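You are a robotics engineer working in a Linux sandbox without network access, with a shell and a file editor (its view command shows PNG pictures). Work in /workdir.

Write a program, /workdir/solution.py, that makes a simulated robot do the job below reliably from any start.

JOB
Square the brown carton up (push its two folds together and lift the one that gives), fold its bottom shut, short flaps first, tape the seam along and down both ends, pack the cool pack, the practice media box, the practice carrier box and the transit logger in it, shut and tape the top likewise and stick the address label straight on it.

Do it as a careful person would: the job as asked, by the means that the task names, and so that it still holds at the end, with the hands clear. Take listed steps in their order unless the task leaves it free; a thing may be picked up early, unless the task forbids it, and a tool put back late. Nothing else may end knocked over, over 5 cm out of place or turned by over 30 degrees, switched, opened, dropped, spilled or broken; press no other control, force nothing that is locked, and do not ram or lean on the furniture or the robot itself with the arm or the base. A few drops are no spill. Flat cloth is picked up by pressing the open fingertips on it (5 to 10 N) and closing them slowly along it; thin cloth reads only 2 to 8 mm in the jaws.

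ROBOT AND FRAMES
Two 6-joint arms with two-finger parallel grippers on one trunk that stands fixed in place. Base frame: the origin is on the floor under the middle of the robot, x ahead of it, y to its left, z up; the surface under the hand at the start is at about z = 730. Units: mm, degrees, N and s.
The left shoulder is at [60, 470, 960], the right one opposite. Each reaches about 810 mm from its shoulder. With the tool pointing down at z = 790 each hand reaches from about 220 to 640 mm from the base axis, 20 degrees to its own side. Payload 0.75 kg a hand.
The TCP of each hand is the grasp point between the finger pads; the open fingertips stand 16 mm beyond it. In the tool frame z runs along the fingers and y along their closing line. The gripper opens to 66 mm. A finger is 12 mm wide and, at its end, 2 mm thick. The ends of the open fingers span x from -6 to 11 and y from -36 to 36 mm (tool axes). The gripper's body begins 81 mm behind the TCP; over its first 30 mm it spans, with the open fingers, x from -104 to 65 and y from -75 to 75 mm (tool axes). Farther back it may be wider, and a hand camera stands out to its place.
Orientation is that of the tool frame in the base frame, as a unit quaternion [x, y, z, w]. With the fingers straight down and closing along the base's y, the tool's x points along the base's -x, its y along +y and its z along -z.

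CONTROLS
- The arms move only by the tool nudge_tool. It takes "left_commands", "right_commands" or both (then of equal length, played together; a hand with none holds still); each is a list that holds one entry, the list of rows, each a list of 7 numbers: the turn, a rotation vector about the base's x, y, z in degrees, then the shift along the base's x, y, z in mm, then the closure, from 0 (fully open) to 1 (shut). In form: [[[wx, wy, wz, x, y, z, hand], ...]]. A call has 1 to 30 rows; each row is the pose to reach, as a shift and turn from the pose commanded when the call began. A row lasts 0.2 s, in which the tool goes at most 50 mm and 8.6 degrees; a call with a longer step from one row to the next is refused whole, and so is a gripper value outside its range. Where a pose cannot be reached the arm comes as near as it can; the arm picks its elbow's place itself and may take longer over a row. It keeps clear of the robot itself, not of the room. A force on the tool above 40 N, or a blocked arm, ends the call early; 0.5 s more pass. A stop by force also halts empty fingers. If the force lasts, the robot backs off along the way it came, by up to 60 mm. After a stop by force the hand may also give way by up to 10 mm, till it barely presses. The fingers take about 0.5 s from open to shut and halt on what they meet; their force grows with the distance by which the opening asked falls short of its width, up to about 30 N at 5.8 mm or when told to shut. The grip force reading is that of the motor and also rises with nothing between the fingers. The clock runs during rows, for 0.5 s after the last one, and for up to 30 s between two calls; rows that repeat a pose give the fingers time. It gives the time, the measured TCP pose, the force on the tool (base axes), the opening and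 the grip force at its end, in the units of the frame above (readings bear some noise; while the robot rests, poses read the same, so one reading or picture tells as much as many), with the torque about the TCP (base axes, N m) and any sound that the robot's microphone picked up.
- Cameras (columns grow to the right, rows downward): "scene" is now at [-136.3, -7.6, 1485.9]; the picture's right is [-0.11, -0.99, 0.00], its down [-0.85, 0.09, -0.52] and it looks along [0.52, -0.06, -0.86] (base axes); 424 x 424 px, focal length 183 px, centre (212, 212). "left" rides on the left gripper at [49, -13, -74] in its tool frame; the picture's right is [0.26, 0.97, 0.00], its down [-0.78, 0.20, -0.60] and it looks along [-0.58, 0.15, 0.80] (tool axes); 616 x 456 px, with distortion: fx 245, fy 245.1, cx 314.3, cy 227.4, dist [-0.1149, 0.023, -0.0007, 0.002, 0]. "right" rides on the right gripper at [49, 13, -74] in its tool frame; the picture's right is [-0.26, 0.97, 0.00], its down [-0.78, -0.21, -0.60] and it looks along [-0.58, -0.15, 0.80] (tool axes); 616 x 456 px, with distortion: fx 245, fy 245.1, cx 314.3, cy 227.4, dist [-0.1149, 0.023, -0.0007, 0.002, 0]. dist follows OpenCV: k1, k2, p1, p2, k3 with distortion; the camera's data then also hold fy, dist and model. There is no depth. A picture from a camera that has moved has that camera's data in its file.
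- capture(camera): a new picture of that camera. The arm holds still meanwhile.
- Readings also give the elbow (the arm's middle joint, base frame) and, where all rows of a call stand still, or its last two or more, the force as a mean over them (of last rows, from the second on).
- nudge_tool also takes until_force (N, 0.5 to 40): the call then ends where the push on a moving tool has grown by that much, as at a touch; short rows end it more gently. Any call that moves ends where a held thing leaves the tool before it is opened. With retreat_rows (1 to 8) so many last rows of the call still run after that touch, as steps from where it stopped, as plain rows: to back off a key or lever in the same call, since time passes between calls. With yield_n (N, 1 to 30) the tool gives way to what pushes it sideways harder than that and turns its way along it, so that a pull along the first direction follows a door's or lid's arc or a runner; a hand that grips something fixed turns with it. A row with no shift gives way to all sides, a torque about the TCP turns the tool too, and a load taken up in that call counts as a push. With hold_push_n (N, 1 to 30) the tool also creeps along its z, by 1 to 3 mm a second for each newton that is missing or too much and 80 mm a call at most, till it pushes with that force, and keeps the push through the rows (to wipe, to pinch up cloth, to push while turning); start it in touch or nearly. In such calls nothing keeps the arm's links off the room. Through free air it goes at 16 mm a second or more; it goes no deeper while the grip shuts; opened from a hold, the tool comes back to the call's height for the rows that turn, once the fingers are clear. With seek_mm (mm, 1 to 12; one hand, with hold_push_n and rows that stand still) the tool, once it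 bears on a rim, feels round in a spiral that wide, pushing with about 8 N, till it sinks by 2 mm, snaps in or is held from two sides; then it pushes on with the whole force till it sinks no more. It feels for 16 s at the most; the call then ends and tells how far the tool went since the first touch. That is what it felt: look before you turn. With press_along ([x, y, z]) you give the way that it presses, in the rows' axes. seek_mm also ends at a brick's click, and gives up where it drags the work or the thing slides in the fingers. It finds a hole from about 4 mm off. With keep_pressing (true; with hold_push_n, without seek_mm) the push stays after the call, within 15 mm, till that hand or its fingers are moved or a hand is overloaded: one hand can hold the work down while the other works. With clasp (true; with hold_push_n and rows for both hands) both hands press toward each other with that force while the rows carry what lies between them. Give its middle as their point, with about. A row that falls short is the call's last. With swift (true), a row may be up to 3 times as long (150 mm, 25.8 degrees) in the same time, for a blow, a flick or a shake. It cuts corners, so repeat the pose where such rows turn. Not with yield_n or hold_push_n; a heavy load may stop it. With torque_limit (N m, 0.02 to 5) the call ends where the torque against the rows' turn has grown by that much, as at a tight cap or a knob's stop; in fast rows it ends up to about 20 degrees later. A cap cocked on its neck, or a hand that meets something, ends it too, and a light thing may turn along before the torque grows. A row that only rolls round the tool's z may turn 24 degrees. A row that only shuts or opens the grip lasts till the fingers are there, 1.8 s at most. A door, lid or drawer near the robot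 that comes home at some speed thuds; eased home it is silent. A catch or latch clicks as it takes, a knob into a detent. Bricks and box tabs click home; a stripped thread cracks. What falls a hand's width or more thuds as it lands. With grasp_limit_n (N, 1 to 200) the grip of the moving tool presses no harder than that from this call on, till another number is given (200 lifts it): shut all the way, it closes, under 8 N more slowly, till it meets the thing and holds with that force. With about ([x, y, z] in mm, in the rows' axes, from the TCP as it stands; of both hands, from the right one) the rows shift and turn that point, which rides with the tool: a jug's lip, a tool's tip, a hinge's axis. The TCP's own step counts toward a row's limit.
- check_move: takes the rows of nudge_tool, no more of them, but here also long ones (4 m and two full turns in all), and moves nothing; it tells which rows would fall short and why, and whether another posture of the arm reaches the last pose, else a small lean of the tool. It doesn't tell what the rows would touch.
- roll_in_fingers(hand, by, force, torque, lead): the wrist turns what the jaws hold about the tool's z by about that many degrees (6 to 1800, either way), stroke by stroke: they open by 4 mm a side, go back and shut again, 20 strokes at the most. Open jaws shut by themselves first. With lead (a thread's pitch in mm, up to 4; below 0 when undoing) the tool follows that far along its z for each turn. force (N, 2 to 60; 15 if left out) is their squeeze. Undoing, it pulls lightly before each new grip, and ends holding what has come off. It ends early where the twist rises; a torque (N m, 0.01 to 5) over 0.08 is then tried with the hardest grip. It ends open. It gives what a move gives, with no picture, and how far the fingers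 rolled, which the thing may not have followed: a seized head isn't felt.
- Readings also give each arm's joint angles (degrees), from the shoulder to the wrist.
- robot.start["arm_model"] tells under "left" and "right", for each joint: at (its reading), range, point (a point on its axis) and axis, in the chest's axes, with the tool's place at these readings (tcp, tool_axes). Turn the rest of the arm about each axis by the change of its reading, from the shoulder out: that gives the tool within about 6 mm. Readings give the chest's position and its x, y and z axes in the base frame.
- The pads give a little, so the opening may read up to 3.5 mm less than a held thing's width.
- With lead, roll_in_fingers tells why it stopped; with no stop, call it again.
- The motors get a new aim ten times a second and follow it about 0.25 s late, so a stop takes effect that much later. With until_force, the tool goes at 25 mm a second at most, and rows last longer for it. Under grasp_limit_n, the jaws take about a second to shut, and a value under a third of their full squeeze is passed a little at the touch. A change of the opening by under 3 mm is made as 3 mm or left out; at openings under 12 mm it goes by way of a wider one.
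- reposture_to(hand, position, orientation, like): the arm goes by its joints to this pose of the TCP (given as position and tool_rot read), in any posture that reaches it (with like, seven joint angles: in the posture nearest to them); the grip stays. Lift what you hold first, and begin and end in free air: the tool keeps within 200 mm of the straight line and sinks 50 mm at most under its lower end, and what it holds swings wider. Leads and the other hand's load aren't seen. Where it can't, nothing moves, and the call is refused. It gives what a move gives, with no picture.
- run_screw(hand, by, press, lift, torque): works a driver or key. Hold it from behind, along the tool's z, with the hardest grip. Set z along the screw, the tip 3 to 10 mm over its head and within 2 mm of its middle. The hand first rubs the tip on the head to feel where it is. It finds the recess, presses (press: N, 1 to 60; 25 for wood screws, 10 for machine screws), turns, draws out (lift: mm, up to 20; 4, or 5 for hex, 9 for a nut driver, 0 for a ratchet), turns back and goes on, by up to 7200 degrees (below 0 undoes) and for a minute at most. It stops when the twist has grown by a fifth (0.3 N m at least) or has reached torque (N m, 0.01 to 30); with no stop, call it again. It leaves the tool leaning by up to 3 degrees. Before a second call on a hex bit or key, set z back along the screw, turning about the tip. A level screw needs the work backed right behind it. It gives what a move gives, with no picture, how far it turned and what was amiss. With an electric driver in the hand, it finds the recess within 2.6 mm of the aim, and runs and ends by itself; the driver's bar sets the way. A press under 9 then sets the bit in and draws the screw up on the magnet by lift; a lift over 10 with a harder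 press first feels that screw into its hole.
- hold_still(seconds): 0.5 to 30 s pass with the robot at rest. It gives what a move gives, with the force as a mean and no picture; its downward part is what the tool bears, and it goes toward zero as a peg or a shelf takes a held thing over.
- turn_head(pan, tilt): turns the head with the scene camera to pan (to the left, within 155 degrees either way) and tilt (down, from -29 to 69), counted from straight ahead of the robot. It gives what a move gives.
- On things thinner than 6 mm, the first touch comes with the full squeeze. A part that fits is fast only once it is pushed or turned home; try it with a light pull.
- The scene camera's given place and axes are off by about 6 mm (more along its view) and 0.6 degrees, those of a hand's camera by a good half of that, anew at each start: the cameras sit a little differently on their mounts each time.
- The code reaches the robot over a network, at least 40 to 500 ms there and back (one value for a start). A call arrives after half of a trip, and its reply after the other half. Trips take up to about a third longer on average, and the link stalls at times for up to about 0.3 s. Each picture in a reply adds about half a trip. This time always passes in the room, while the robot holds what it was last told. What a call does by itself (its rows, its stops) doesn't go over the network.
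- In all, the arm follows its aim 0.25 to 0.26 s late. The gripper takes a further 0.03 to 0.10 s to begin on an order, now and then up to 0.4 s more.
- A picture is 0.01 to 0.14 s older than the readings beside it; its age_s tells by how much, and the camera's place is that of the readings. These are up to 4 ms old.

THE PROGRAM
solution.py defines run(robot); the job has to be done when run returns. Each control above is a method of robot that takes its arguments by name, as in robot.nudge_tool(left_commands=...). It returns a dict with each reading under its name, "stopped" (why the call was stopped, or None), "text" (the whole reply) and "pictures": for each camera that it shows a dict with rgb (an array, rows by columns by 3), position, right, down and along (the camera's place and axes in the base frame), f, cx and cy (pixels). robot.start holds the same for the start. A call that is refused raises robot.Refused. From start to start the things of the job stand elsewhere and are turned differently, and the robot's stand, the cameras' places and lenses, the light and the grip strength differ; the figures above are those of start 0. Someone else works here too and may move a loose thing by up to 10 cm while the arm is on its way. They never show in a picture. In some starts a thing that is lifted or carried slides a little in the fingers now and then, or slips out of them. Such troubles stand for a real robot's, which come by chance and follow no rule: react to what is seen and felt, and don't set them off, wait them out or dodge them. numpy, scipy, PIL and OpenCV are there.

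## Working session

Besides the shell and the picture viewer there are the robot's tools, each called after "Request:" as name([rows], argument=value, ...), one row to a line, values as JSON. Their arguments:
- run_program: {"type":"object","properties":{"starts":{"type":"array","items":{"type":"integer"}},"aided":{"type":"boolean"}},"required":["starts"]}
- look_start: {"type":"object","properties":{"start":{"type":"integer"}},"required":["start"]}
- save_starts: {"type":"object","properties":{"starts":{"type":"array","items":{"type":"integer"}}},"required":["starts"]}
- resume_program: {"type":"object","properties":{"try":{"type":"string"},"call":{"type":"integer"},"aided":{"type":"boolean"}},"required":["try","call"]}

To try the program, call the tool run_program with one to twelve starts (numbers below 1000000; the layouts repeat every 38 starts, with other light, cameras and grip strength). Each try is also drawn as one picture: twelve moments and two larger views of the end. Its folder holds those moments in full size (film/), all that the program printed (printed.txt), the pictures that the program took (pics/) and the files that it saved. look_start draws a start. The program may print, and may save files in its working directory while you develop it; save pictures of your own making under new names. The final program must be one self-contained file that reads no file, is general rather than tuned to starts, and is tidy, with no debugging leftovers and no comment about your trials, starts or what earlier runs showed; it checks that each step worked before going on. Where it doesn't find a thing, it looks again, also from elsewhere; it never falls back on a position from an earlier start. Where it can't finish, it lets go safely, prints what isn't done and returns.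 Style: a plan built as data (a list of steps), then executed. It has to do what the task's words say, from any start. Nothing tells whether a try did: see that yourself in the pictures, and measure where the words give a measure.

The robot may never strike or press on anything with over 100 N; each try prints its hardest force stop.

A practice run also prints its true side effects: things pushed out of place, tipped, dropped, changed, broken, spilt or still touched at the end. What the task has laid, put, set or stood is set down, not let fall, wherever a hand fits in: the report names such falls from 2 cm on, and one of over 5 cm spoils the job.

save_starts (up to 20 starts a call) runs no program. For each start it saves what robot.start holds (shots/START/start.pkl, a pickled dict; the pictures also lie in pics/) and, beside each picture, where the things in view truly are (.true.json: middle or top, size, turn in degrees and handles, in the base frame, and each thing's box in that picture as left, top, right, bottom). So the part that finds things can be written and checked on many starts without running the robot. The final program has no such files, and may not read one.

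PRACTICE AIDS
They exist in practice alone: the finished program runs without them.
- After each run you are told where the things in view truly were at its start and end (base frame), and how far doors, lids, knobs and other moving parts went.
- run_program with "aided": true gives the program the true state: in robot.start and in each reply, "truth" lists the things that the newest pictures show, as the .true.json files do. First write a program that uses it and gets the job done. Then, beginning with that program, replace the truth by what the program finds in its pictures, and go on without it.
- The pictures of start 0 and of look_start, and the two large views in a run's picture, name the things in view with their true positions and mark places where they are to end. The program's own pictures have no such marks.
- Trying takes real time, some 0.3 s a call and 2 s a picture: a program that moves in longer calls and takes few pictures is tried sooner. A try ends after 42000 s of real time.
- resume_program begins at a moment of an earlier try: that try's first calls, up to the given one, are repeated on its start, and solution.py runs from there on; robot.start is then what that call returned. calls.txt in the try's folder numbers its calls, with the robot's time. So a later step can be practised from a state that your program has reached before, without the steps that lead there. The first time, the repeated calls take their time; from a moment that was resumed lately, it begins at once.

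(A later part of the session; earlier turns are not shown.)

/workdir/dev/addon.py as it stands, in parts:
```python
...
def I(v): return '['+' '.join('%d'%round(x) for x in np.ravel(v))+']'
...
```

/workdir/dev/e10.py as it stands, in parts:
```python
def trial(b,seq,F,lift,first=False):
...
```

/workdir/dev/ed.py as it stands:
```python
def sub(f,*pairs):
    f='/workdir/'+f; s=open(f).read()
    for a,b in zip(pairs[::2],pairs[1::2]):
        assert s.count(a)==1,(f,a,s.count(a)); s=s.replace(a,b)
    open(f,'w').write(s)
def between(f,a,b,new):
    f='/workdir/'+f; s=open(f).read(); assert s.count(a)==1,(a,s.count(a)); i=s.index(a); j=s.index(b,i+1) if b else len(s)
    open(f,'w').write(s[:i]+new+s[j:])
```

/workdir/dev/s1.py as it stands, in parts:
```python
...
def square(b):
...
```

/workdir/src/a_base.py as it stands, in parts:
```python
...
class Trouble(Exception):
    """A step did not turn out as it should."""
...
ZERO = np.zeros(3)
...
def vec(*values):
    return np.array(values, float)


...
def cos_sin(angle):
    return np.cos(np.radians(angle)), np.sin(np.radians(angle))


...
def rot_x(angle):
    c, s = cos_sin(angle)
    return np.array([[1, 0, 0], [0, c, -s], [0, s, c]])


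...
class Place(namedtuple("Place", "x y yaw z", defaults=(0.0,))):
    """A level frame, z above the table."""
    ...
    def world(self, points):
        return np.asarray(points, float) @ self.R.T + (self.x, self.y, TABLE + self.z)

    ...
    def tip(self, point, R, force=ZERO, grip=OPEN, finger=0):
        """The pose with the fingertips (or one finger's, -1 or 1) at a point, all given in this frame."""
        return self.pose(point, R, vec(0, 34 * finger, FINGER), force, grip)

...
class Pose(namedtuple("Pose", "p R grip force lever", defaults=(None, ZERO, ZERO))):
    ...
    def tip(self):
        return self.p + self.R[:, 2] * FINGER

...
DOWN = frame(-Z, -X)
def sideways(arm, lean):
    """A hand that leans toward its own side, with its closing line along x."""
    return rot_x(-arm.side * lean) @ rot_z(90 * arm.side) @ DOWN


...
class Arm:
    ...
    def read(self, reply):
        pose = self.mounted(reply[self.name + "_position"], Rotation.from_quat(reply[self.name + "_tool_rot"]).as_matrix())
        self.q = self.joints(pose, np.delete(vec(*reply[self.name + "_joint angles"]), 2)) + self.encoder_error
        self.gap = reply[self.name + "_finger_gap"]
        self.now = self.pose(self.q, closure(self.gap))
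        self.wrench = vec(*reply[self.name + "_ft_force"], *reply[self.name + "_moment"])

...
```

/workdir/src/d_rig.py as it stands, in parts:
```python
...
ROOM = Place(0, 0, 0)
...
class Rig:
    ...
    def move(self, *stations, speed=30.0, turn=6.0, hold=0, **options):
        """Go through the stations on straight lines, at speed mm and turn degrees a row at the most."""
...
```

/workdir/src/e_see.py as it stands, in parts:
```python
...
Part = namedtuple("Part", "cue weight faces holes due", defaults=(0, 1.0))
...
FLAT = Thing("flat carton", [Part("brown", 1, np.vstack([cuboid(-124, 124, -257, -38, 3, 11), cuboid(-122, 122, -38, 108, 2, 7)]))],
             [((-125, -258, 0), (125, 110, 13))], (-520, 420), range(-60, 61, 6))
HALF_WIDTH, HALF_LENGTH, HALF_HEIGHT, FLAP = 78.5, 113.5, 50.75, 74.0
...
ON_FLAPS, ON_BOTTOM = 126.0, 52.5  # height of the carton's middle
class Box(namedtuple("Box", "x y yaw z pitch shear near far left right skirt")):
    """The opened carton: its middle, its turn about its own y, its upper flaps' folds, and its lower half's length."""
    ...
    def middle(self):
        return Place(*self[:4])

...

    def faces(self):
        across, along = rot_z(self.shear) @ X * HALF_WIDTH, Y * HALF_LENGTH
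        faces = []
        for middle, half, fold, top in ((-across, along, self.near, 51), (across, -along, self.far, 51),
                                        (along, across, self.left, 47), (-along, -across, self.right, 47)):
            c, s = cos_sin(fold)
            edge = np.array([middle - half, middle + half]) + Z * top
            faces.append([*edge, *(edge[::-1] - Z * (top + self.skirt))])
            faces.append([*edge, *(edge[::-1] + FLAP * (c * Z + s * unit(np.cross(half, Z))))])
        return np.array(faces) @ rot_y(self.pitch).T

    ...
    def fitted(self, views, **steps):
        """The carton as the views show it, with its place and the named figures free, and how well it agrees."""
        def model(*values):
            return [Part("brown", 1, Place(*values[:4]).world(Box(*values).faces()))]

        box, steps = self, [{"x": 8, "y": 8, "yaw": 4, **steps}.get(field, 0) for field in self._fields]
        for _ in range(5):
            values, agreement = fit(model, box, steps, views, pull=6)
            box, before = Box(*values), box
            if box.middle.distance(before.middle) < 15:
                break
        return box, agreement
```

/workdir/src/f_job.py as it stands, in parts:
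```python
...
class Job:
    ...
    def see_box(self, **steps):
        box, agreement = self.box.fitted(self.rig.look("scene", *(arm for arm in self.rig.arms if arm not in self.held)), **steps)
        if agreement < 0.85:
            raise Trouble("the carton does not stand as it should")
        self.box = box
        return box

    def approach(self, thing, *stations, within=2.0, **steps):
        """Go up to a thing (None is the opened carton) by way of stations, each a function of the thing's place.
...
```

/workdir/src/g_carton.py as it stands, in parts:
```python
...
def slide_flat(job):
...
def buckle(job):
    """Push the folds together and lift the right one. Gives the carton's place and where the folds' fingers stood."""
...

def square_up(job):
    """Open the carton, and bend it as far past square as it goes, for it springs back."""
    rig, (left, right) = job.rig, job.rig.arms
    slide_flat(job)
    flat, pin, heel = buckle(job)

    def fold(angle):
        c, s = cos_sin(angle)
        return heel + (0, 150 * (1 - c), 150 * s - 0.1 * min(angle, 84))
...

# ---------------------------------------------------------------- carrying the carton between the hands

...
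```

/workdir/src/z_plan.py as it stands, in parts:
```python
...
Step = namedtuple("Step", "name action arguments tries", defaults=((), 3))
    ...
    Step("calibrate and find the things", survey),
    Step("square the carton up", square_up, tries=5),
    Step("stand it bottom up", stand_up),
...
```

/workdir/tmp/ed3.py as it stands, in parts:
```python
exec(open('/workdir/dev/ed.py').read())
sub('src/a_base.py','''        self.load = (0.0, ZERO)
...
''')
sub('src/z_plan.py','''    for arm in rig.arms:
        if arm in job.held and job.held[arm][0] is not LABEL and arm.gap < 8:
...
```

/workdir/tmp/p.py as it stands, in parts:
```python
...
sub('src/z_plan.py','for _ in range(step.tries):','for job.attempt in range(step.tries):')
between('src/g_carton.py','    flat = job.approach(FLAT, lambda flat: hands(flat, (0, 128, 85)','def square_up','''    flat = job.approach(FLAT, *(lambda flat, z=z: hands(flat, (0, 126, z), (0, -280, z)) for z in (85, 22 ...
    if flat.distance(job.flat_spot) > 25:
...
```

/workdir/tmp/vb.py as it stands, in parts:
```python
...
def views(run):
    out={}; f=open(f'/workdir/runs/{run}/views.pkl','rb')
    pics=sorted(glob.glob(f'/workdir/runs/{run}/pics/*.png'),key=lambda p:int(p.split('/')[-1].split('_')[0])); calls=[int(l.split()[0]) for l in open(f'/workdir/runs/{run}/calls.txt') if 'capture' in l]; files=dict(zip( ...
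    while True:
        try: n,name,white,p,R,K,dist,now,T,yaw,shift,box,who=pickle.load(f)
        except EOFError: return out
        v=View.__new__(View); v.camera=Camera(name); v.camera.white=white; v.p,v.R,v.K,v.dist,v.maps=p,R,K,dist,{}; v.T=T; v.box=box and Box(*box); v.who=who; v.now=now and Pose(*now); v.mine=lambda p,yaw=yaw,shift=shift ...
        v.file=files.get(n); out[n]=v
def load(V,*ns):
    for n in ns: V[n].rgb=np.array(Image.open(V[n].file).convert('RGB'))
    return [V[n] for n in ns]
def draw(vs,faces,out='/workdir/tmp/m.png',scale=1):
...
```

```bash
cd /workdir && cat dev/lg.sh dev/tp.sh; cat dev/addon.py; ls runs | tail -20
```

```text
#!/bin/bash
# lg.sh run from-pattern nlines [width] [nth match]
n=$(grep -nE "$2" /workdir/runs/$1/log.txt | sed -n "${5:-1}p" | cut -d: -f1)
tail -n +$n /workdir/runs/$1/log.txt | head -n $3 | python3 -c "
import sys,re
last={}
for l in sys.stdin:
    l=re.sub(r'b\[[^]]*\]','',l.rstrip()); l=re.sub(r' p-?90 r-?0','',l); l=re.sub(r'^(\d+) \d+ (\w) (\w{1,4})\w*:\d*(\d\d\d) ',r'\1\2 \4 ',l)
    l=re.sub(r' (126|52|53)\]',']',l); l=re.sub(r' [bflr]b90','',l); l=l.replace('rip, ','r').replace('roller','ro'); l=re.sub(r' held\[[^]]*\]','',l) if 'ro[' in l else l
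    for h,p in (('l',r' l\[[^]]*\]e\[[^]]*\](g\d+)?(F\[[^]]*\])?'),('r',r' r\[[^]]*\]e\[[^]]*\](g\d+)?(F\[[^]]*\])?'),('T',r' T\[.*')):
        m=re.search(p,l)
        if m:
            k=[int(x) for x in re.findall(r'-?\d+',m.group(0).split('F')[0])]; o=last.get(h,[])
            if len(o)==len(k) and max(abs(a-b) for a,b in zip(o,k))<=1: l=l.replace(m.group(0),'')
            else: last[h]=k
    l=re.sub(' +',' ',l)[:${4:-200}]
    if len(l.split())>2: print(l)
"
#!/bin/bash
# tp.sh run [nth take_gun] [from] [to]: compact taping log
python3 - "$@" <<'P'
import sys,re
L=open(f'/workdir/runs/{sys.argv[1]}/log.txt').read().splitlines(); a=[int(x) for x in sys.argv[2:]]+[1,0,999][len(sys.argv)-2:]
st=[i for i,l in enumerate(L) if ' t take_gun' in l and 'roller' in l]; out=[]
for l in L[st[a[0]-1]-2:]:
    if ' put_back' in l or 'let_go' in l: break
    if l.startswith('  gun'): m=re.match(r'  gun \[ *(\S+) +(\S+) *\]',l); out.append('<%.0f %.0f>'%(float(m.group(1)),float(m.group(2)))); continue
    if not l[0].isdigit(): out.append(l.strip()[:70].replace(' [90 90 90 90]','').replace(' p90 r0','').replace(' p-90 r-0','')); continue
    m=re.search(r' r\[[^]]*\](e\[[^]]*\])(g\d+)?(F\[[^]]*\])?',l); ro=re.search(r'roller(\[[^]]*\])',l); R=re.search(r' R(\[[^]]*\])w(\[[^]]*\])',l)
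    snd=''.join('r' if s=='rip' else 'S' for s in re.findall('rip|snap',l)); w=l.split()
    out.append(f"{w[3][:2]}{(m.group(2) or '').replace('g22','')}{m.group(3) or ''}{ro and ro.group(1) or ''}{R and 'R'+R.group(1) or ''}{snd}")
print(' '.join(out[a[1]:a[2]]))
P


# ======== DEV ADD-ON
import pickle,time,sys,base64,zlib
np.set_printoptions(precision=1,suppress=True,linewidth=220,legacy='1.21')
def I(v): return '['+' '.join('%d'%round(x) for x in np.ravel(v))+']'
def log(*a):
    with open('log.txt','a') as f: print(*a,file=f)
def caller():
    f=sys._getframe(2)
    while f.f_code.co_name in('travel','approach','park','<lambda>','wrapped','move','settle','find','see_box','lay','<dictcomp>','<listcomp>'): f=f.f_back
    return f.f_code.co_name,f.f_lineno
def true_box(T):
    th=[180-t['now'] if 'back' in n else t['now'] for n,t in T.items() if n.endswith('wall')]; th=th[0] if th else 90
    c,s=cos_sin(th); M={'front':vec(0,75*c,-75*s-1.75),'back':vec(0,-75*c,75*s+1.75),'left':vec(0,110+1.75*s,1.75*c),'right':vec(0,-110-1.75*s,-1.75*c)}; A=[];B=[]
    for n,t in T.items():
        w=n.split()
        if n=='brown carton': A.append(M['front']); B.append(t['centre'])
        elif w[-1]=='wall': A.append(M[w[2]]); B.append(t['centre'])
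        elif w[-1]=='flap': A.append(M[w[2]]+X*(1 if w[3]=='top' else -1)*(50.75 if w[2] in('front','back') else 47)); B.append(t['pivot'])
    if len(A)<3: return '?'
    A=np.array(A);B=SPY.mine(np.array(B,float)); R=Rotation.align_vectors(B-B.mean(0),A-A.mean(0))[0].as_matrix(); O=B.mean(0)-R@A.mean(0)-Z*TABLE
    fl=' '.join(''.join(w[0] for w in n.split()[2:4])+'%d'%t['now'] for n,t in sorted(T.items(),key=lambda a:a[0].split()[::-1]) if 'flap' in n and abs(t['now'])>2.5)
    yaw=bearing(-R[0,1],R[1,1]); u=rot_z(-yaw)@R[:,0]
    return f"T{I((*O[:2],yaw,O[2]))} p{bearing(-u[2],u[0]):.0f} r{R[2,1]*57.3:.0f} s{th-90:.0f} {fl}"
def true_place(thing,T,raw=False):
    n={GUN:'blue tape gun',FLAT:'brown carton'}.get(thing,thing.name); t=T.get(n)
    if not t: return None
    p=vec(*(t['handles'][0] if thing is GUN else t['centre'])); yaw=t['yaw']+90*(thing in(LABEL,FLAT))
    return p if raw else vec(*SPY.mine(p)[:2],yaw+SPY.yaw,p[2]-TABLE,t['tilt'])
class Spy:
    def __init__(s,robot): s.r=robot; s.start=robot.start; s.Refused=robot.Refused; s.n=0; s.T={}; s.all={}; s.yaw=0; s.shift=ZERO; s.clock=0
    def mine(s,p): return p@rot_z(s.yaw).T+s.shift
    def __getattr__(s,name):
        def call(**k):
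            s.n+=1; o=getattr(s.r,name)(**k)
            if name=='capture': s.T.update({t['name']:t for t in o.get('truth',[])}); s.all.update(s.T)
            else: s.T={}; s.clock=o.get('clock',0)
            if o.get('stopped'): log('  STOP',s.n,o['stopped'][:400])
            for l in o['text'].splitlines():
                if 'short' in l: log('  SHORT',s.n,l[:10],l[50:170])
            return o
        return call
def note(rig,kind):
    fn,line=caller(); job=JOB; F=job.box.rim if job.box and not job.box.pitch and fn not in('pick','take_gun') else job.places.get(FLAT,ROOM) if fn in('buckle','slide_flat','square_up') else ROOM
    heard=rig.heard[HEARD[0]:] if len(rig.heard)>=HEARD[0] else rig.heard; HEARD[0]=len(rig.heard); n=SPY.n; extra=''
    if fn in WATCH and kind=='m':
        SPY.capture(camera='scene'); extra=true_box(SPY.T)
        for a,h in job.held.items():
            t=true_place(h[0],SPY.T); extra+=' held'+I(t) if t is not None else ''
            if h[0] is GUN and t is not None:
                t=SPY.T['blue tape gun']; o,c=(SPY.mine(vec(*p)) for p in (t['handles'][0],t['centre'])); G=a.now.R@GUN_HOLD.T; w=np.degrees(np.cross(unit((93,17.5,0)),unit((c-o)@G)))
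                extra='R'+I(job.box.lid.local(c+G@rotation(w)@vec(141,-50.5,0)))+'w'+I(w[1:])+' '+extra
    if GUNS and job.held.get(rig.right,[0])[0] is GUN and job.box: extra='roller'+I(GUNS[-1].roller())+' '+extra
    log(n,'%.0f'%SPY.clock,kind,f'{fn}:{line}',*[a.name[0]+I(F.local(a.now.tip))+'e'+I((a.now.tip-a.goal.tip)@F.R)+('g%.0f'%a.gap if a.gap<64 else '')+('F'+I(a.wrench[:3]) if norm(a.wrench[:3])>22 else '')+('b'+I(a.bias*10) if abs(a.bias[1:3]).max()>.6 else '') for a in rig.arms],heard.strip(),extra)
def wrap(cls,name,after):
    f=getattr(cls,name)
    def wrapped(s,*a,**k):
        r=f(s,*a,**k); after(s,r,*a); return r
    setattr(cls,name,wrapped)
HEARD=[0]; GUNS=[]; JOB=SPY=None
wrap(Rig,'move',lambda s,r,*a:note(s,'m')); wrap(Rig,'travel',lambda s,r,*a:note(s,'t')); wrap(Rig,'settle',lambda s,r,*a:note(s,'s'))
wrap(Job,'find',lambda s,r,t,*a:log('  find',t.name,I(r[:3]),*['T'+I(p) for p in [true_place(t,SPY.T)] if p is not None]))
wrap(Box,'fitted',lambda s,r,*a:log('  box',I(r[0][:4]),'s%.0f'%r[0].shear,I(r[0][6:10]),'%.2f'%r[1],true_box(SPY.T)))
wrap(HeldGun,'__init__',lambda s,r,*a:GUNS.append(s))
def gun_truth(s,r,*a):
    t=SPY.T.get('blue tape gun'); out=''
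    if t:
        o,c=(GUN_HOLD@s.arm.now.R.T@(SPY.mine(vec(*p))-s.arm.now.p) for p in (t['handles'][0],t['centre'])); w=np.degrees(np.cross(unit((93,17.5,0)),unit(c-o))); out='T'+I((*(o+rotation(w)@vec(46,0,0)),*w[1:]))
    log('  gun',vec(*s.slip),I(GUN_HOLD@s.in_tool(GUN_ROLLER,s.slip)-GUN_ROLLER+GUN_GRIP),out)
wrap(HeldGun,'measure',gun_truth)
_lab=see_label
def see_label(job,g,**k):
    try: r=_lab(job,g,**k); log('  label',I(g.local(r.world(ZERO))),'%.1f'%(r.yaw-g.yaw)); return r
    finally: t=true_place(LABEL,SPY.T); t is None or log('   true',I(g.local(vec(*t[:2],t[3]+TABLE))),'%.1f'%(t[2]-g.yaw),t[4])
_bare=bare_spots
def bare_spots(*a): r=_bare(*a); log('  bare',r); return r
def keep(rig,views,*a):
    with open('views.pkl','ab') as f:
        for k,v in enumerate(views): pickle.dump((SPY.n-len(views)+1+k,v.camera.name,v.camera.white,v.p,v.R,v.K,v.dist,v.camera.arm and tuple(v.camera.arm.now),dict(SPY.T),SPY.yaw,SPY.shift,JOB.box and tuple(JOB.box),caller()),f)
wrap(Rig,'look',keep)
THINGS={t.name:t for t in (*ITEMS,GUN,LABEL,FLAT)}
def flat(o):
    if isinstance(o,Thing): return ('thing',o.name)
    if isinstance(o,Arm): return ('arm',o.name)
    if isinstance(o,dict): return ('dict',[(flat(k),flat(v)) for k,v in o.items()])
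    if isinstance(o,(tuple,list,set)): return (type(o).__name__,[flat(x) for x in o])
    return ('raw',o)
def grow(o):
    k,v=o
    if k=='raw': return v
    if k=='thing': return THINGS[v]
    if k=='arm': return getattr(JOB.rig,v)
    if k=='dict': return {grow(a):grow(b) for a,b in v}
    v=[grow(x) for x in v]; return {'tuple':tuple,'list':list,'set':set}[k](v) if k in('tuple','list','set') else globals()[k](*v)
def holders(): return [JOB,*JOB.rig.arms,*JOB.rig.cameras.values()]
def run(robot):
    global JOB,SPY
    SPY=Spy(robot); JOB=job=Job(SPY); t0=time.time(); first=0
    if STATE:
        name,SPY.n,SPY.yaw,SPY.shift,state=pickle.loads(zlib.decompress(base64.b64decode(STATE))); first=[s.name for s in PLAN].index(FIRST or name)
        for h,d in zip(holders(),state): vars(h).update(grow(d))
    for i,step in list(enumerate(PLAN+[Step('end',None)]))[first:]:
        if i>first:
            job.rig.read(SPY.hold_still(seconds=.5))
            pickle.dump((step.name,SPY.n,SPY.yaw,SPY.shift,[flat({k:v for k,v in vars(h).items() if k!='rig'}) for h in holders()]),open(f'ck{i}.pkl','wb'))
        log('==',i,step.name,'call',SPY.n,'clock %.0f'%SPY.clock,time.strftime('%T'))
        if i>LAST or not step.action: break
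        def action(*a):
            try: return step.action(*a)
            except Trouble as t: log('!!',t); raise
        if not perform(job,step._replace(action=action,tries=min(step.tries,TRIES))): print('GAVE UP at',i); break
        if i==0 and SPY.all:
            P=[(true_place(t,SPY.all,1),p) for t,p in job.places.items()]; A=np.array([a[:2] for a,p in P if a is not None]); B=np.array([p[:2] for a,p in P if a is not None]); a,b=A-A.mean(0),B-B.mean(0)
            SPY.yaw=bearing((a[:,0]*b[:,1]-a[:,1]*b[:,0]).sum(),(a*b).sum()); SPY.shift=vec(*B.mean(0),0)-rot_z(SPY.yaw)@vec(*A.mean(0),0)
            log('frame',SPY.yaw,SPY.shift,*[t.name[-11:]+I(p[:3])+I(p[:2]-true_place(t,SPY.all)[:2]) for t,p in job.places.items() if true_place(t,SPY.all) is not None])
095_start8
095_start9
096_start0
096_start1
096_start11
096_start2
096_start3
096_start4
096_start5
096_start6
096_start9
097_start9
098_start10
098_start11
098_start12
098_start13
098_start15
098_start4
098_start5
098_start9
```

```bash
cd /workdir && cat dev/dry.py; cat dev/dry_more.py; cat tmp/vb.py; cat dev/ed.py
```

```text
import inspect as INS
import glob,sys,json,collections
for f in sorted(glob.glob('/workdir/src/[a-z]_*.py')): exec(compile(open(f).read().replace('[1] < 12.5','[1] < -13'),f,'exec'))
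np.set_printoptions(precision=1,suppress=True,linewidth=200)
def layout(s):
    T={}
    for f in sorted(glob.glob(f'/workdir/shots/{s}/pics/*.true.json')):
        for t in json.load(open(f))['things']: T.setdefault(t['name'],t)
    P=lambda n,d=0:Place(*T[n]['centre'][:2],T[n]['yaw']+d); g=T.get('blue tape gun',dict(handles=[[395,-366]],yaw=5)); t=T['brown carton inside']
    out={i:P(i.name) for i in ITEMS}; out[GUN]=Place(*g['handles'][0][:2],g['yaw']); out[LABEL]=P('address label',90)
    out[FLAT]=Place(*Place(*t['top'][:2],t['yaw']+90).world((45,0,0))[:2],t['yaw']+90); return out
class Dry(Rig):
    def __init__(s):
        s.left,s.right=s.arms=Arm('left'),Arm('right'); s.heard='rip '*30+'snap'
        for a in s.arms:
            a.q=a.joints(camera_at(a,*np.array(LOOKOUTS[a.name][0]),Y*a.side)); a.now=a.pose(a.q,0); a.start_afresh(0); a.aim=a.q; a.gap=66
    def play(s,track,**k):
        st=[f for f in INS.stack(0)[1:] if '/src/' in f.filename and f.filename[13]>'e' and f.function not in('travel','approach','park','<lambda>')][0]; line=f'{st.function}:{st.lineno}'
        CLOCK[0]+=len(track)*.2+.9
        for row in track:
            pts={a:a.surface(a.pose(a.q,a.now.grip)) for a in s.arms}
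            for a,(aim,(q,pose)) in row.items():
                def note(k,v,lim):
                    if v<lim: e=W[line,a.name[0],k]; e[START]=min(e.get(START,999),round(v))
                note('margin',min(a.margin(q),a.margin(aim)),3); note('step',-abs(q-a.q).max(),-16); note('q5',q[4],10); len(a.carried)>20 and st.function in('take_gun','put_back','tape_seam') and a.surface(a.now)[:,2].min()>760 and note('level',100*a.now.R[2,2],-64)
                a.q=q; a.now=a.pose(q,pose.grip); P=pts[a]=a.surface(a.now); n=len(hand_points(0)); body=P[60:n]
                note('plate',STAND_PLATE.gap(P[:n]),24); note('table',TABLE_TOP.gap(body),10); note('leaflet',LEAFLET_ZONE.gap(P),0)
                for t,p in JOB.places.items():
                    if t is not FLAT and not (pose.grip==1 and st.function in('pick','take_gun') and not len(a.carried)): note(t.name.split()[-2],min(b.gap(P) for b in t.blocks(p)),3)
                if JOB.box and st.function not in('stand_up','turn_over','slide_box','square_up','fold_short_flaps','fold_far_flap') or JOB.box and 'travel' in [f.function for f in INS.stack(0)[1:3]]:
                    F=JOB.box.faces(); g=np.linspace(0,1,14)[:,None,None]; E=np.concatenate([(F[:,0]*(1-g)+F[:,1]*g)*(1-h)+(F[:,3]*(1-g)+F[:,2]*g)*h for h in np.linspace(0,1,7)]).reshape(-1,3)
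                    from scipy.spatial import cKDTree
                    note('box',cKDTree(JOB.box.middle.world(E)).query(P if 'travel' in [f.function for f in INS.stack(0)[1:3]] else body)[0].min(),7)
            note('hands',np.linalg.norm(pts[s.left][::3,None]-pts[s.right][:n:3],axis=2).min(),28)
cmd=Arm.command
Arm.command=lambda s,q,pose:(cmd(s,q,pose)[0],(q,pose))
Job.find=lambda s,t,*a,**k:s.places[t]
def see(s,**k):
    if INS.stack(0)[1].function=='spread_flaps': s.box=s.box._replace(near=-15,far=-15)
    return s.box
Job.see_box=see
Dry.look=lambda s,*a:[]
Box.fitted=lambda s,*a,**k:(JOB.box,1)
HeldGun.measure=check_hold=lambda *a:None
Rig=lambda robot:Dry()
W=collections.defaultdict(dict)
try: exec(open('/workdir/dev/dry_more.py').read())
except FileNotFoundError: pass
for START in eval(sys.argv[1]):
    JOB=job=Job(None); job.places=layout(START); CLOCK=[0]; choose_spots(job)
    try:
        for step in eval('PLAN['+(sys.argv[2] if len(sys.argv)>2 else '1:')+']'): step.action(job,*step.arguments)
    except Trouble as t: print(START,step.name,t)
    print(START,round(CLOCK[0]),end='; ')
print()
for k,v in W.items(): print(*k,' '.join('%d:%d'%e for e in sorted(v.items(),key=lambda e:e[1])[:4]),'n%d'%len(v))
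import os
d=eval(os.environ.get('D','0,0,0')); TAPING_SPOT=Place(TAPING_SPOT.x+d[0],TAPING_SPOT.y+d[1],TAPING_SPOT.yaw+d[2])

bare_spots=lambda *a:[]

see_label=lambda j,g,**k:g
fit=lambda *a,**k:(None,0)

if os.environ.get('LAB'):
    def prep(job): job.box=Box(*TAPING_SPOT[:3],ON_BOTTOM,0,0,90,90,90,90,ON_BOTTOM); [job.places.pop(t) for t in (FLAT,*ITEMS)]
    PLAN[1:-3]=[Step('prep',prep)]
def _m(s): s.slip=(float(os.environ.get('SLIP',0)),0)
HeldGun.measure=_m
HeldGun.seen_slip=lambda s:(s.slip[0],-5)
HeldGun.lay=lambda s,*a,**k:s.rig.move(*a,**k) or True
import glob,pickle,sys
from PIL import Image
for f in sorted(glob.glob('/workdir/src/[a-z]_*.py')): exec(compile(open(f).read(),f,'exec'))
np.set_printoptions(precision=1,suppress=True,linewidth=200)
def I(v): return '['+' '.join('%d'%round(x) for x in np.ravel(v))+']'
def views(run):
    out={}; f=open(f'/workdir/runs/{run}/views.pkl','rb')
    pics=sorted(glob.glob(f'/workdir/runs/{run}/pics/*.png'),key=lambda p:int(p.split('/')[-1].split('_')[0])); calls=[int(l.split()[0]) for l in open(f'/workdir/runs/{run}/calls.txt') if 'capture' in l]; files=dict(zip(calls[::-1],pics[::-1]))
    while True:
        try: n,name,white,p,R,K,dist,now,T,yaw,shift,box,who=pickle.load(f)
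        except EOFError: return out
        v=View.__new__(View); v.camera=Camera(name); v.camera.white=white; v.p,v.R,v.K,v.dist,v.maps=p,R,K,dist,{}; v.T=T; v.box=box and Box(*box); v.who=who; v.now=now and Pose(*now); v.mine=lambda p,yaw=yaw,shift=shift:np.asarray(p,float)@rot_z(yaw).T+shift
        v.file=files.get(n); out[n]=v
def load(V,*ns):
    for n in ns: V[n].rgb=np.array(Image.open(V[n].file).convert('RGB'))
    return [V[n] for n in ns]
def draw(vs,faces,out='/workdir/tmp/m.png',scale=1):
    ims=[]
    for v in vs:
        im=v.rgb.copy()
        for F,col in zip(faces,[(255,0,0),(0,255,0),(0,0,255)]):
            for face in outline(F,8): cv2.polylines(im,[(v.project(face)*16).astype(np.int32)],True,col,1,cv2.LINE_AA,4)
        if v.camera.name!='scene': im=im[::-1,::-1]
        ims.append(np.pad(im,((0,456-len(im)),(0,0),(0,0))))
    Image.fromarray(cv2.resize(np.hstack(ims),None,fx=scale,fy=scale,interpolation=cv2.INTER_AREA)).save(out)
def sub(f,*pairs):
    f='/workdir/'+f; s=open(f).read()
    for a,b in zip(pairs[::2],pairs[1::2]):
        assert s.count(a)==1,(f,a,s.count(a)); s=s.replace(a,b)
    open(f,'w').write(s)
def between(f,a,b,new):
    f='/workdir/'+f; s=open(f).read(); assert s.count(a)==1,(a,s.count(a)); i=s.index(a); j=s.index(b,i+1) if b else len(s)
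    open(f,'w').write(s[:i]+new+s[j:])
```

```bash
cd /workdir && for s in 9 5 13; do echo "-- $s"; grep -n "square_up" runs/098_start$s/log.txt | head -1; dev/lg.sh 098_start$s "m square_up" 11 210; done; grep -B3 -m1 "m square_up" runs/098_start9/log.txt | cut -c1-200
```

```text
-- 9
63:92 145 m square_up:1225 l[2 130 2]e[2 3 0]b[0 0 -6 -7 8 9] r[5 -232 91]e[5 -2 1]  
92m 225 l[2 130 2]e[2 3 0] r[5 -232 91]e[5 -2 1]
93m 226 r[5 -128 143]e[5 -1 1]
95s 227 r[2 -128 143]e[2 0 0]
96m 231 l[398 151 2]e[2 3 0] r[356 -62 152]e[-6 0 -2]
97s 232 r[362 -61 154]e[0 1 -1]
98m 233 r[361 -62 146]e[-1 1 -1]
99m 234 l[397 330 203]e[-1 1 1]
100m 236 r[363 66 105]e[0 3 10]
101m 238 r[360 -126 184]e[-1 3 -1]
 box [382 41 -4 78] s-12 [0 0 0 0] 0.98 T[386 44 -5 78] p-0 r0 s-11
== 2 stand it bottom up call 105 clock 176 21:22:20
-- 5
63:97 167 m square_up:1225 l[1 131 2]e[1 4 1] r[3 -231 94]e[3 -2 2]  
97m 225 l[1 131 2]e[1 4 1] r[3 -231 94]e[3 -2 2]
98m 226 l[2 134 1]e[2 6 1] r[5 -127 151]e[5 -1 7]
102m 231 l[399 178 1]e[3 6 1] r[360 -39 165]e[6 -2 9]F[-3 -10 23]
105s 232 r[358 -38 164]e[5 -1 8]F[7 -3 38]
 STOP 106 stopped in row 3 (right hand): the force on the tool passed its limit at 42 N (the readings are from after the stop); the commanded pose is now the measured one
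!! stopped in row 3 (right hand): the force on the tool passed its limit at 42 N
107m 849 l[401 181 1]e[2 2 0] r[360 -41 164]e[-1 -1 -1]F[8 0 30]
108m 850 l[404 190 33]e[5 1 2] r[335 -52 161]e[-25 -3 -35]
109m 851 l[403 215 123]e[4 1 1] r[337 -74 221]e[-24 0 -35]
110t 855 l[359 366 253]e[4 1 2] r[346 -472 240]e[-8 2 -10]
-- 13
63:95 135 m square_up:1225 l[2 128 1]e[2 2 1] r[3 -234 91]e[3 -4 1]  
95m 225 l[2 128 1]e[2 2 1] r[3 -234 91]e[3 -4 1]
96m 226 l[3 130 1]e[3 4 1] r[3 -132 144]e[3 -4 2]
97s 227 r[1 -127 142]e[1 1 0]
98m 231 l[395 167 2]e[2 2 1] r[359 -45 152]e[0 0 -2]
100s 232 r[360 -47 153]e[0 -1 -1]
101m 233 r[359 -46 145]e[0 -1 -1]
102m 234 l[394 345 200]e[1 0 0] r[358 -47 140]e[-1 -2 -5]
103m 236 r[353 80 97]e[-5 2 6]
104m 238 r[356 -112 183]e[-2 2 2]
 box [425 170 -22 78] s-64 [0 0 0 0] 0.94 T[433 190 -22 51] p0 r0 s-52
!! the carton sprang back out of square
89 137 m buckle:1202 l[-1 128 2]e[-1 1 0]F[-8 14 17]b[0 0 -6 -7 8 9] r[3 -261 18]e[3 0 -1]  
90 139 m buckle:1204 l[-1 128 2]e[-1 1 0]b[0 0 -6 -7 8 9] r[5 -260 19]e[5 0 0]  
91 143 m buckle:1205 l[0 127 2]e[0 0 0]b[0 0 -6 -7 8 9] r[4 -242 75]e[4 11 6]  
92 145 m square_up:1225 l[2 130 2]e[2 3 0]b[0 0 -6 -7 8 9] r[5 -232 91]e[5 -2 1]  
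```

```bash
cd /workdir && cat > tmp/e1.py <<'E'
exec(open('/workdir/dev/ed.py').read())
between('src/g_carton.py','def square_up(job):','# ---------------------------------------------------------------- carrying','''def open_up(job):
    """Raise the fold that has given till the carton stays open."""
    rig, (left, right) = job.rig, job.rig.arms

    def fold(angle, push=0.0, off=ZERO):
        c, s = cos_sin(angle)
        return {right: flat.tip(heel + (0, 150 * (1 - c), 150 * s - angle / 10) + off, sideways(right, 0), Y * push)}

    if job.box:
        return
    slide_flat(job)
    flat, pin, heel = buckle(job)
    del job.places[FLAT]
    job.box = Box(*flat.world((0, pin[1] - 192, 0))[:2], flat.yaw, 0, -90, -57, 0, 0, 0, 0, ON_FLAPS).resting()
    rig.move({left: flat.tip(pin, sideways(left, 28), (0, -1, -5)), **fold(38, 2)}, speed=8)
    rig.move(*(fold(angle, 1) for angle in (45, 56, 67, 78, 67, 56, 45)), speed=12)
    rig.move({left: flat.tip(pin + (0, 15, 40), sideways(left, 28)), **fold(45, off=(0, -45, 15))}, speed=12)


def square_up(job):
    """Bend the lying carton as far past square as it goes, for it springs back.

    The right hand pushes its upper corner with one finger. The other one bears on its top once the left hand has to make way.
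    """
    rig, (left, right) = job.rig, job.rig.arms

    def base(box):
        return Place(*box.middle.world(-Y * HALF_WIDTH * cos_sin(box.shear)[1])[:2], box.yaw)

    def pin(box, off=ZERO, press=0.0):
        return {left: base(box).tip(Y * 128 + off, sideways(left, 30), -press * vec(0, 0.2, 1))}

    def corner(box, angle, off=ZERO, force=ZERO):
        c, s = cos_sin(angle)
        return {right: base(box).tip(vec(0, -105 - 146 * c, max(150 * s - 12, 5)) + off, rot_x(21) @ DOWN, force, finger=-1)}

    def hands(out, up):
        return lambda box: {**pin(box, (0, out / 3, up + 22)), **corner(box, box.shear + 90, (0, -out, up))}

    if job.attempt and abs(job.see_box(shear=8).shear) < 20:
        return
    box = job.approach(None, hands(40, 50), hands(18, 0), shear=8)
    rig.move(pin(box, press=5), speed=6)
    rig.move(*(corner(box, angle, force=Y) for angle in np.linspace(box.shear + 90, 86, 6)), speed=9)
    for depth in range(8, 25, 4):
        rig.move(corner(box, 86, -Z * depth, Y), speed=3)
        lag = right.now.p[2] - right.goal.p[2]
        if lag > 3.5:
            break
    rig.move(*(pin(box, off) for off in ((0, 12, 8), (0, 70, 80), (0, 180, 200))), speed=20)
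    felt = Z * (lag - depth)
    rig.move(*(corner(box, angle, felt, (0, 1, -np.clip((138 - angle) / 6, 0, 8))) for angle in np.linspace(88, 139, 8)), speed=8)
    rig.move(corner(box, 125, felt + Z * 8), corner(box, 95, felt + (0, -15, 25)), corner(box, 90, felt + (0, -80, 40)), speed=12)
    job.box = box._replace(**Place(*base(box).world(Y * -15)[:2], box.yaw)._asdict(), shear=-12).resting()
    if abs(job.see_box(shear=6).shear) > 25:
        raise Trouble("the carton sprang back out of square")


''')
sub('src/e_see.py','''    def faces(self):
        across''','''    def resting(self):
        """Lying on its side, it is the lower the more it is out of square."""
        return self._replace(z=HALF_WIDTH * cos_sin(self.shear)[0]) if self.pitch else self

    def faces(self):
        across''','''            return [Part("brown", 1, Place(*values[:4]).world(Box(*values).faces()))]''','''            trial = Box(*values).resting()
            return [Part("brown", 1, trial.middle.world(trial.faces()))]''','box, before = Box(*values), box','box, before = Box(*values).resting(), box')
sub('src/z_plan.py','''    Step("square the carton up", square_up, tries=5),''','''    Step("open the flat carton", open_up, tries=5),
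    Step("square it up", square_up),''')
sub('dev/addon.py',"job.places.get(FLAT,ROOM) if fn in('buckle','slide_flat','square_up')","job.places.get(FLAT,ROOM) if fn in('buckle','slide_flat')")
E
python3 tmp/e1.py && sed -i "s/'stand_up','turn_over','slide_box','square_up'/'stand_up','turn_over','slide_box','open_up','square_up'/" dev/dry.py && cat > tmp/t1.py <<'E'
exec(open('/workdir/tmp/vb.py').read())
V=views('098_start13'); ns=[n for n,v in V.items() if v.who[0]=='square_up']; print(ns)
vs=load(V,*ns[:3])
for g in (Box(420,175,-15,0,-90,-57,0,0,0,0,ON_FLAPS),Box(390,40,0,0,-90,-12,0,0,0,0,ON_FLAPS),Box(430,200,-20,0,-90,-40,0,0,0,0,ON_FLAPS)):
    b,a=g.resting().fitted(vs,shear=8); print(I(b),a)
draw(vs,[b.middle.world(b.faces())])
E
python3 tmp/t1.py; python3 dev/dry.py "range(20)" 1:4
```

```text
[105, 106, 107]
[430 185 -22 50 -90 -51 0 0 0 0 126] 0.9928262121467685
[431 185 -22 50 -90 -50 0 0 0 0 126] 0.992936550604152
[431 184 -22 50 -90 -50 0 0 0 0 126] 0.992882927784445
0 122; 1 141; 2 146; 3 118; 4 161; 5 146; 6 163; 7 163; 8 150; 9 140; 10 142; 11 170; 12 144; 13 143; 14 146; 15 165; 16 122; 17 167; 18 101; 19 138; 
pick:156 l media 11:2 n1
buckle:59 r tape 18:2 13:3 n2
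buckle:63 r tape 18:2 13:3 n2
stand_up:169 r tape 13:3 18:3 n2
pick:156 l transit 15:3 n1
```

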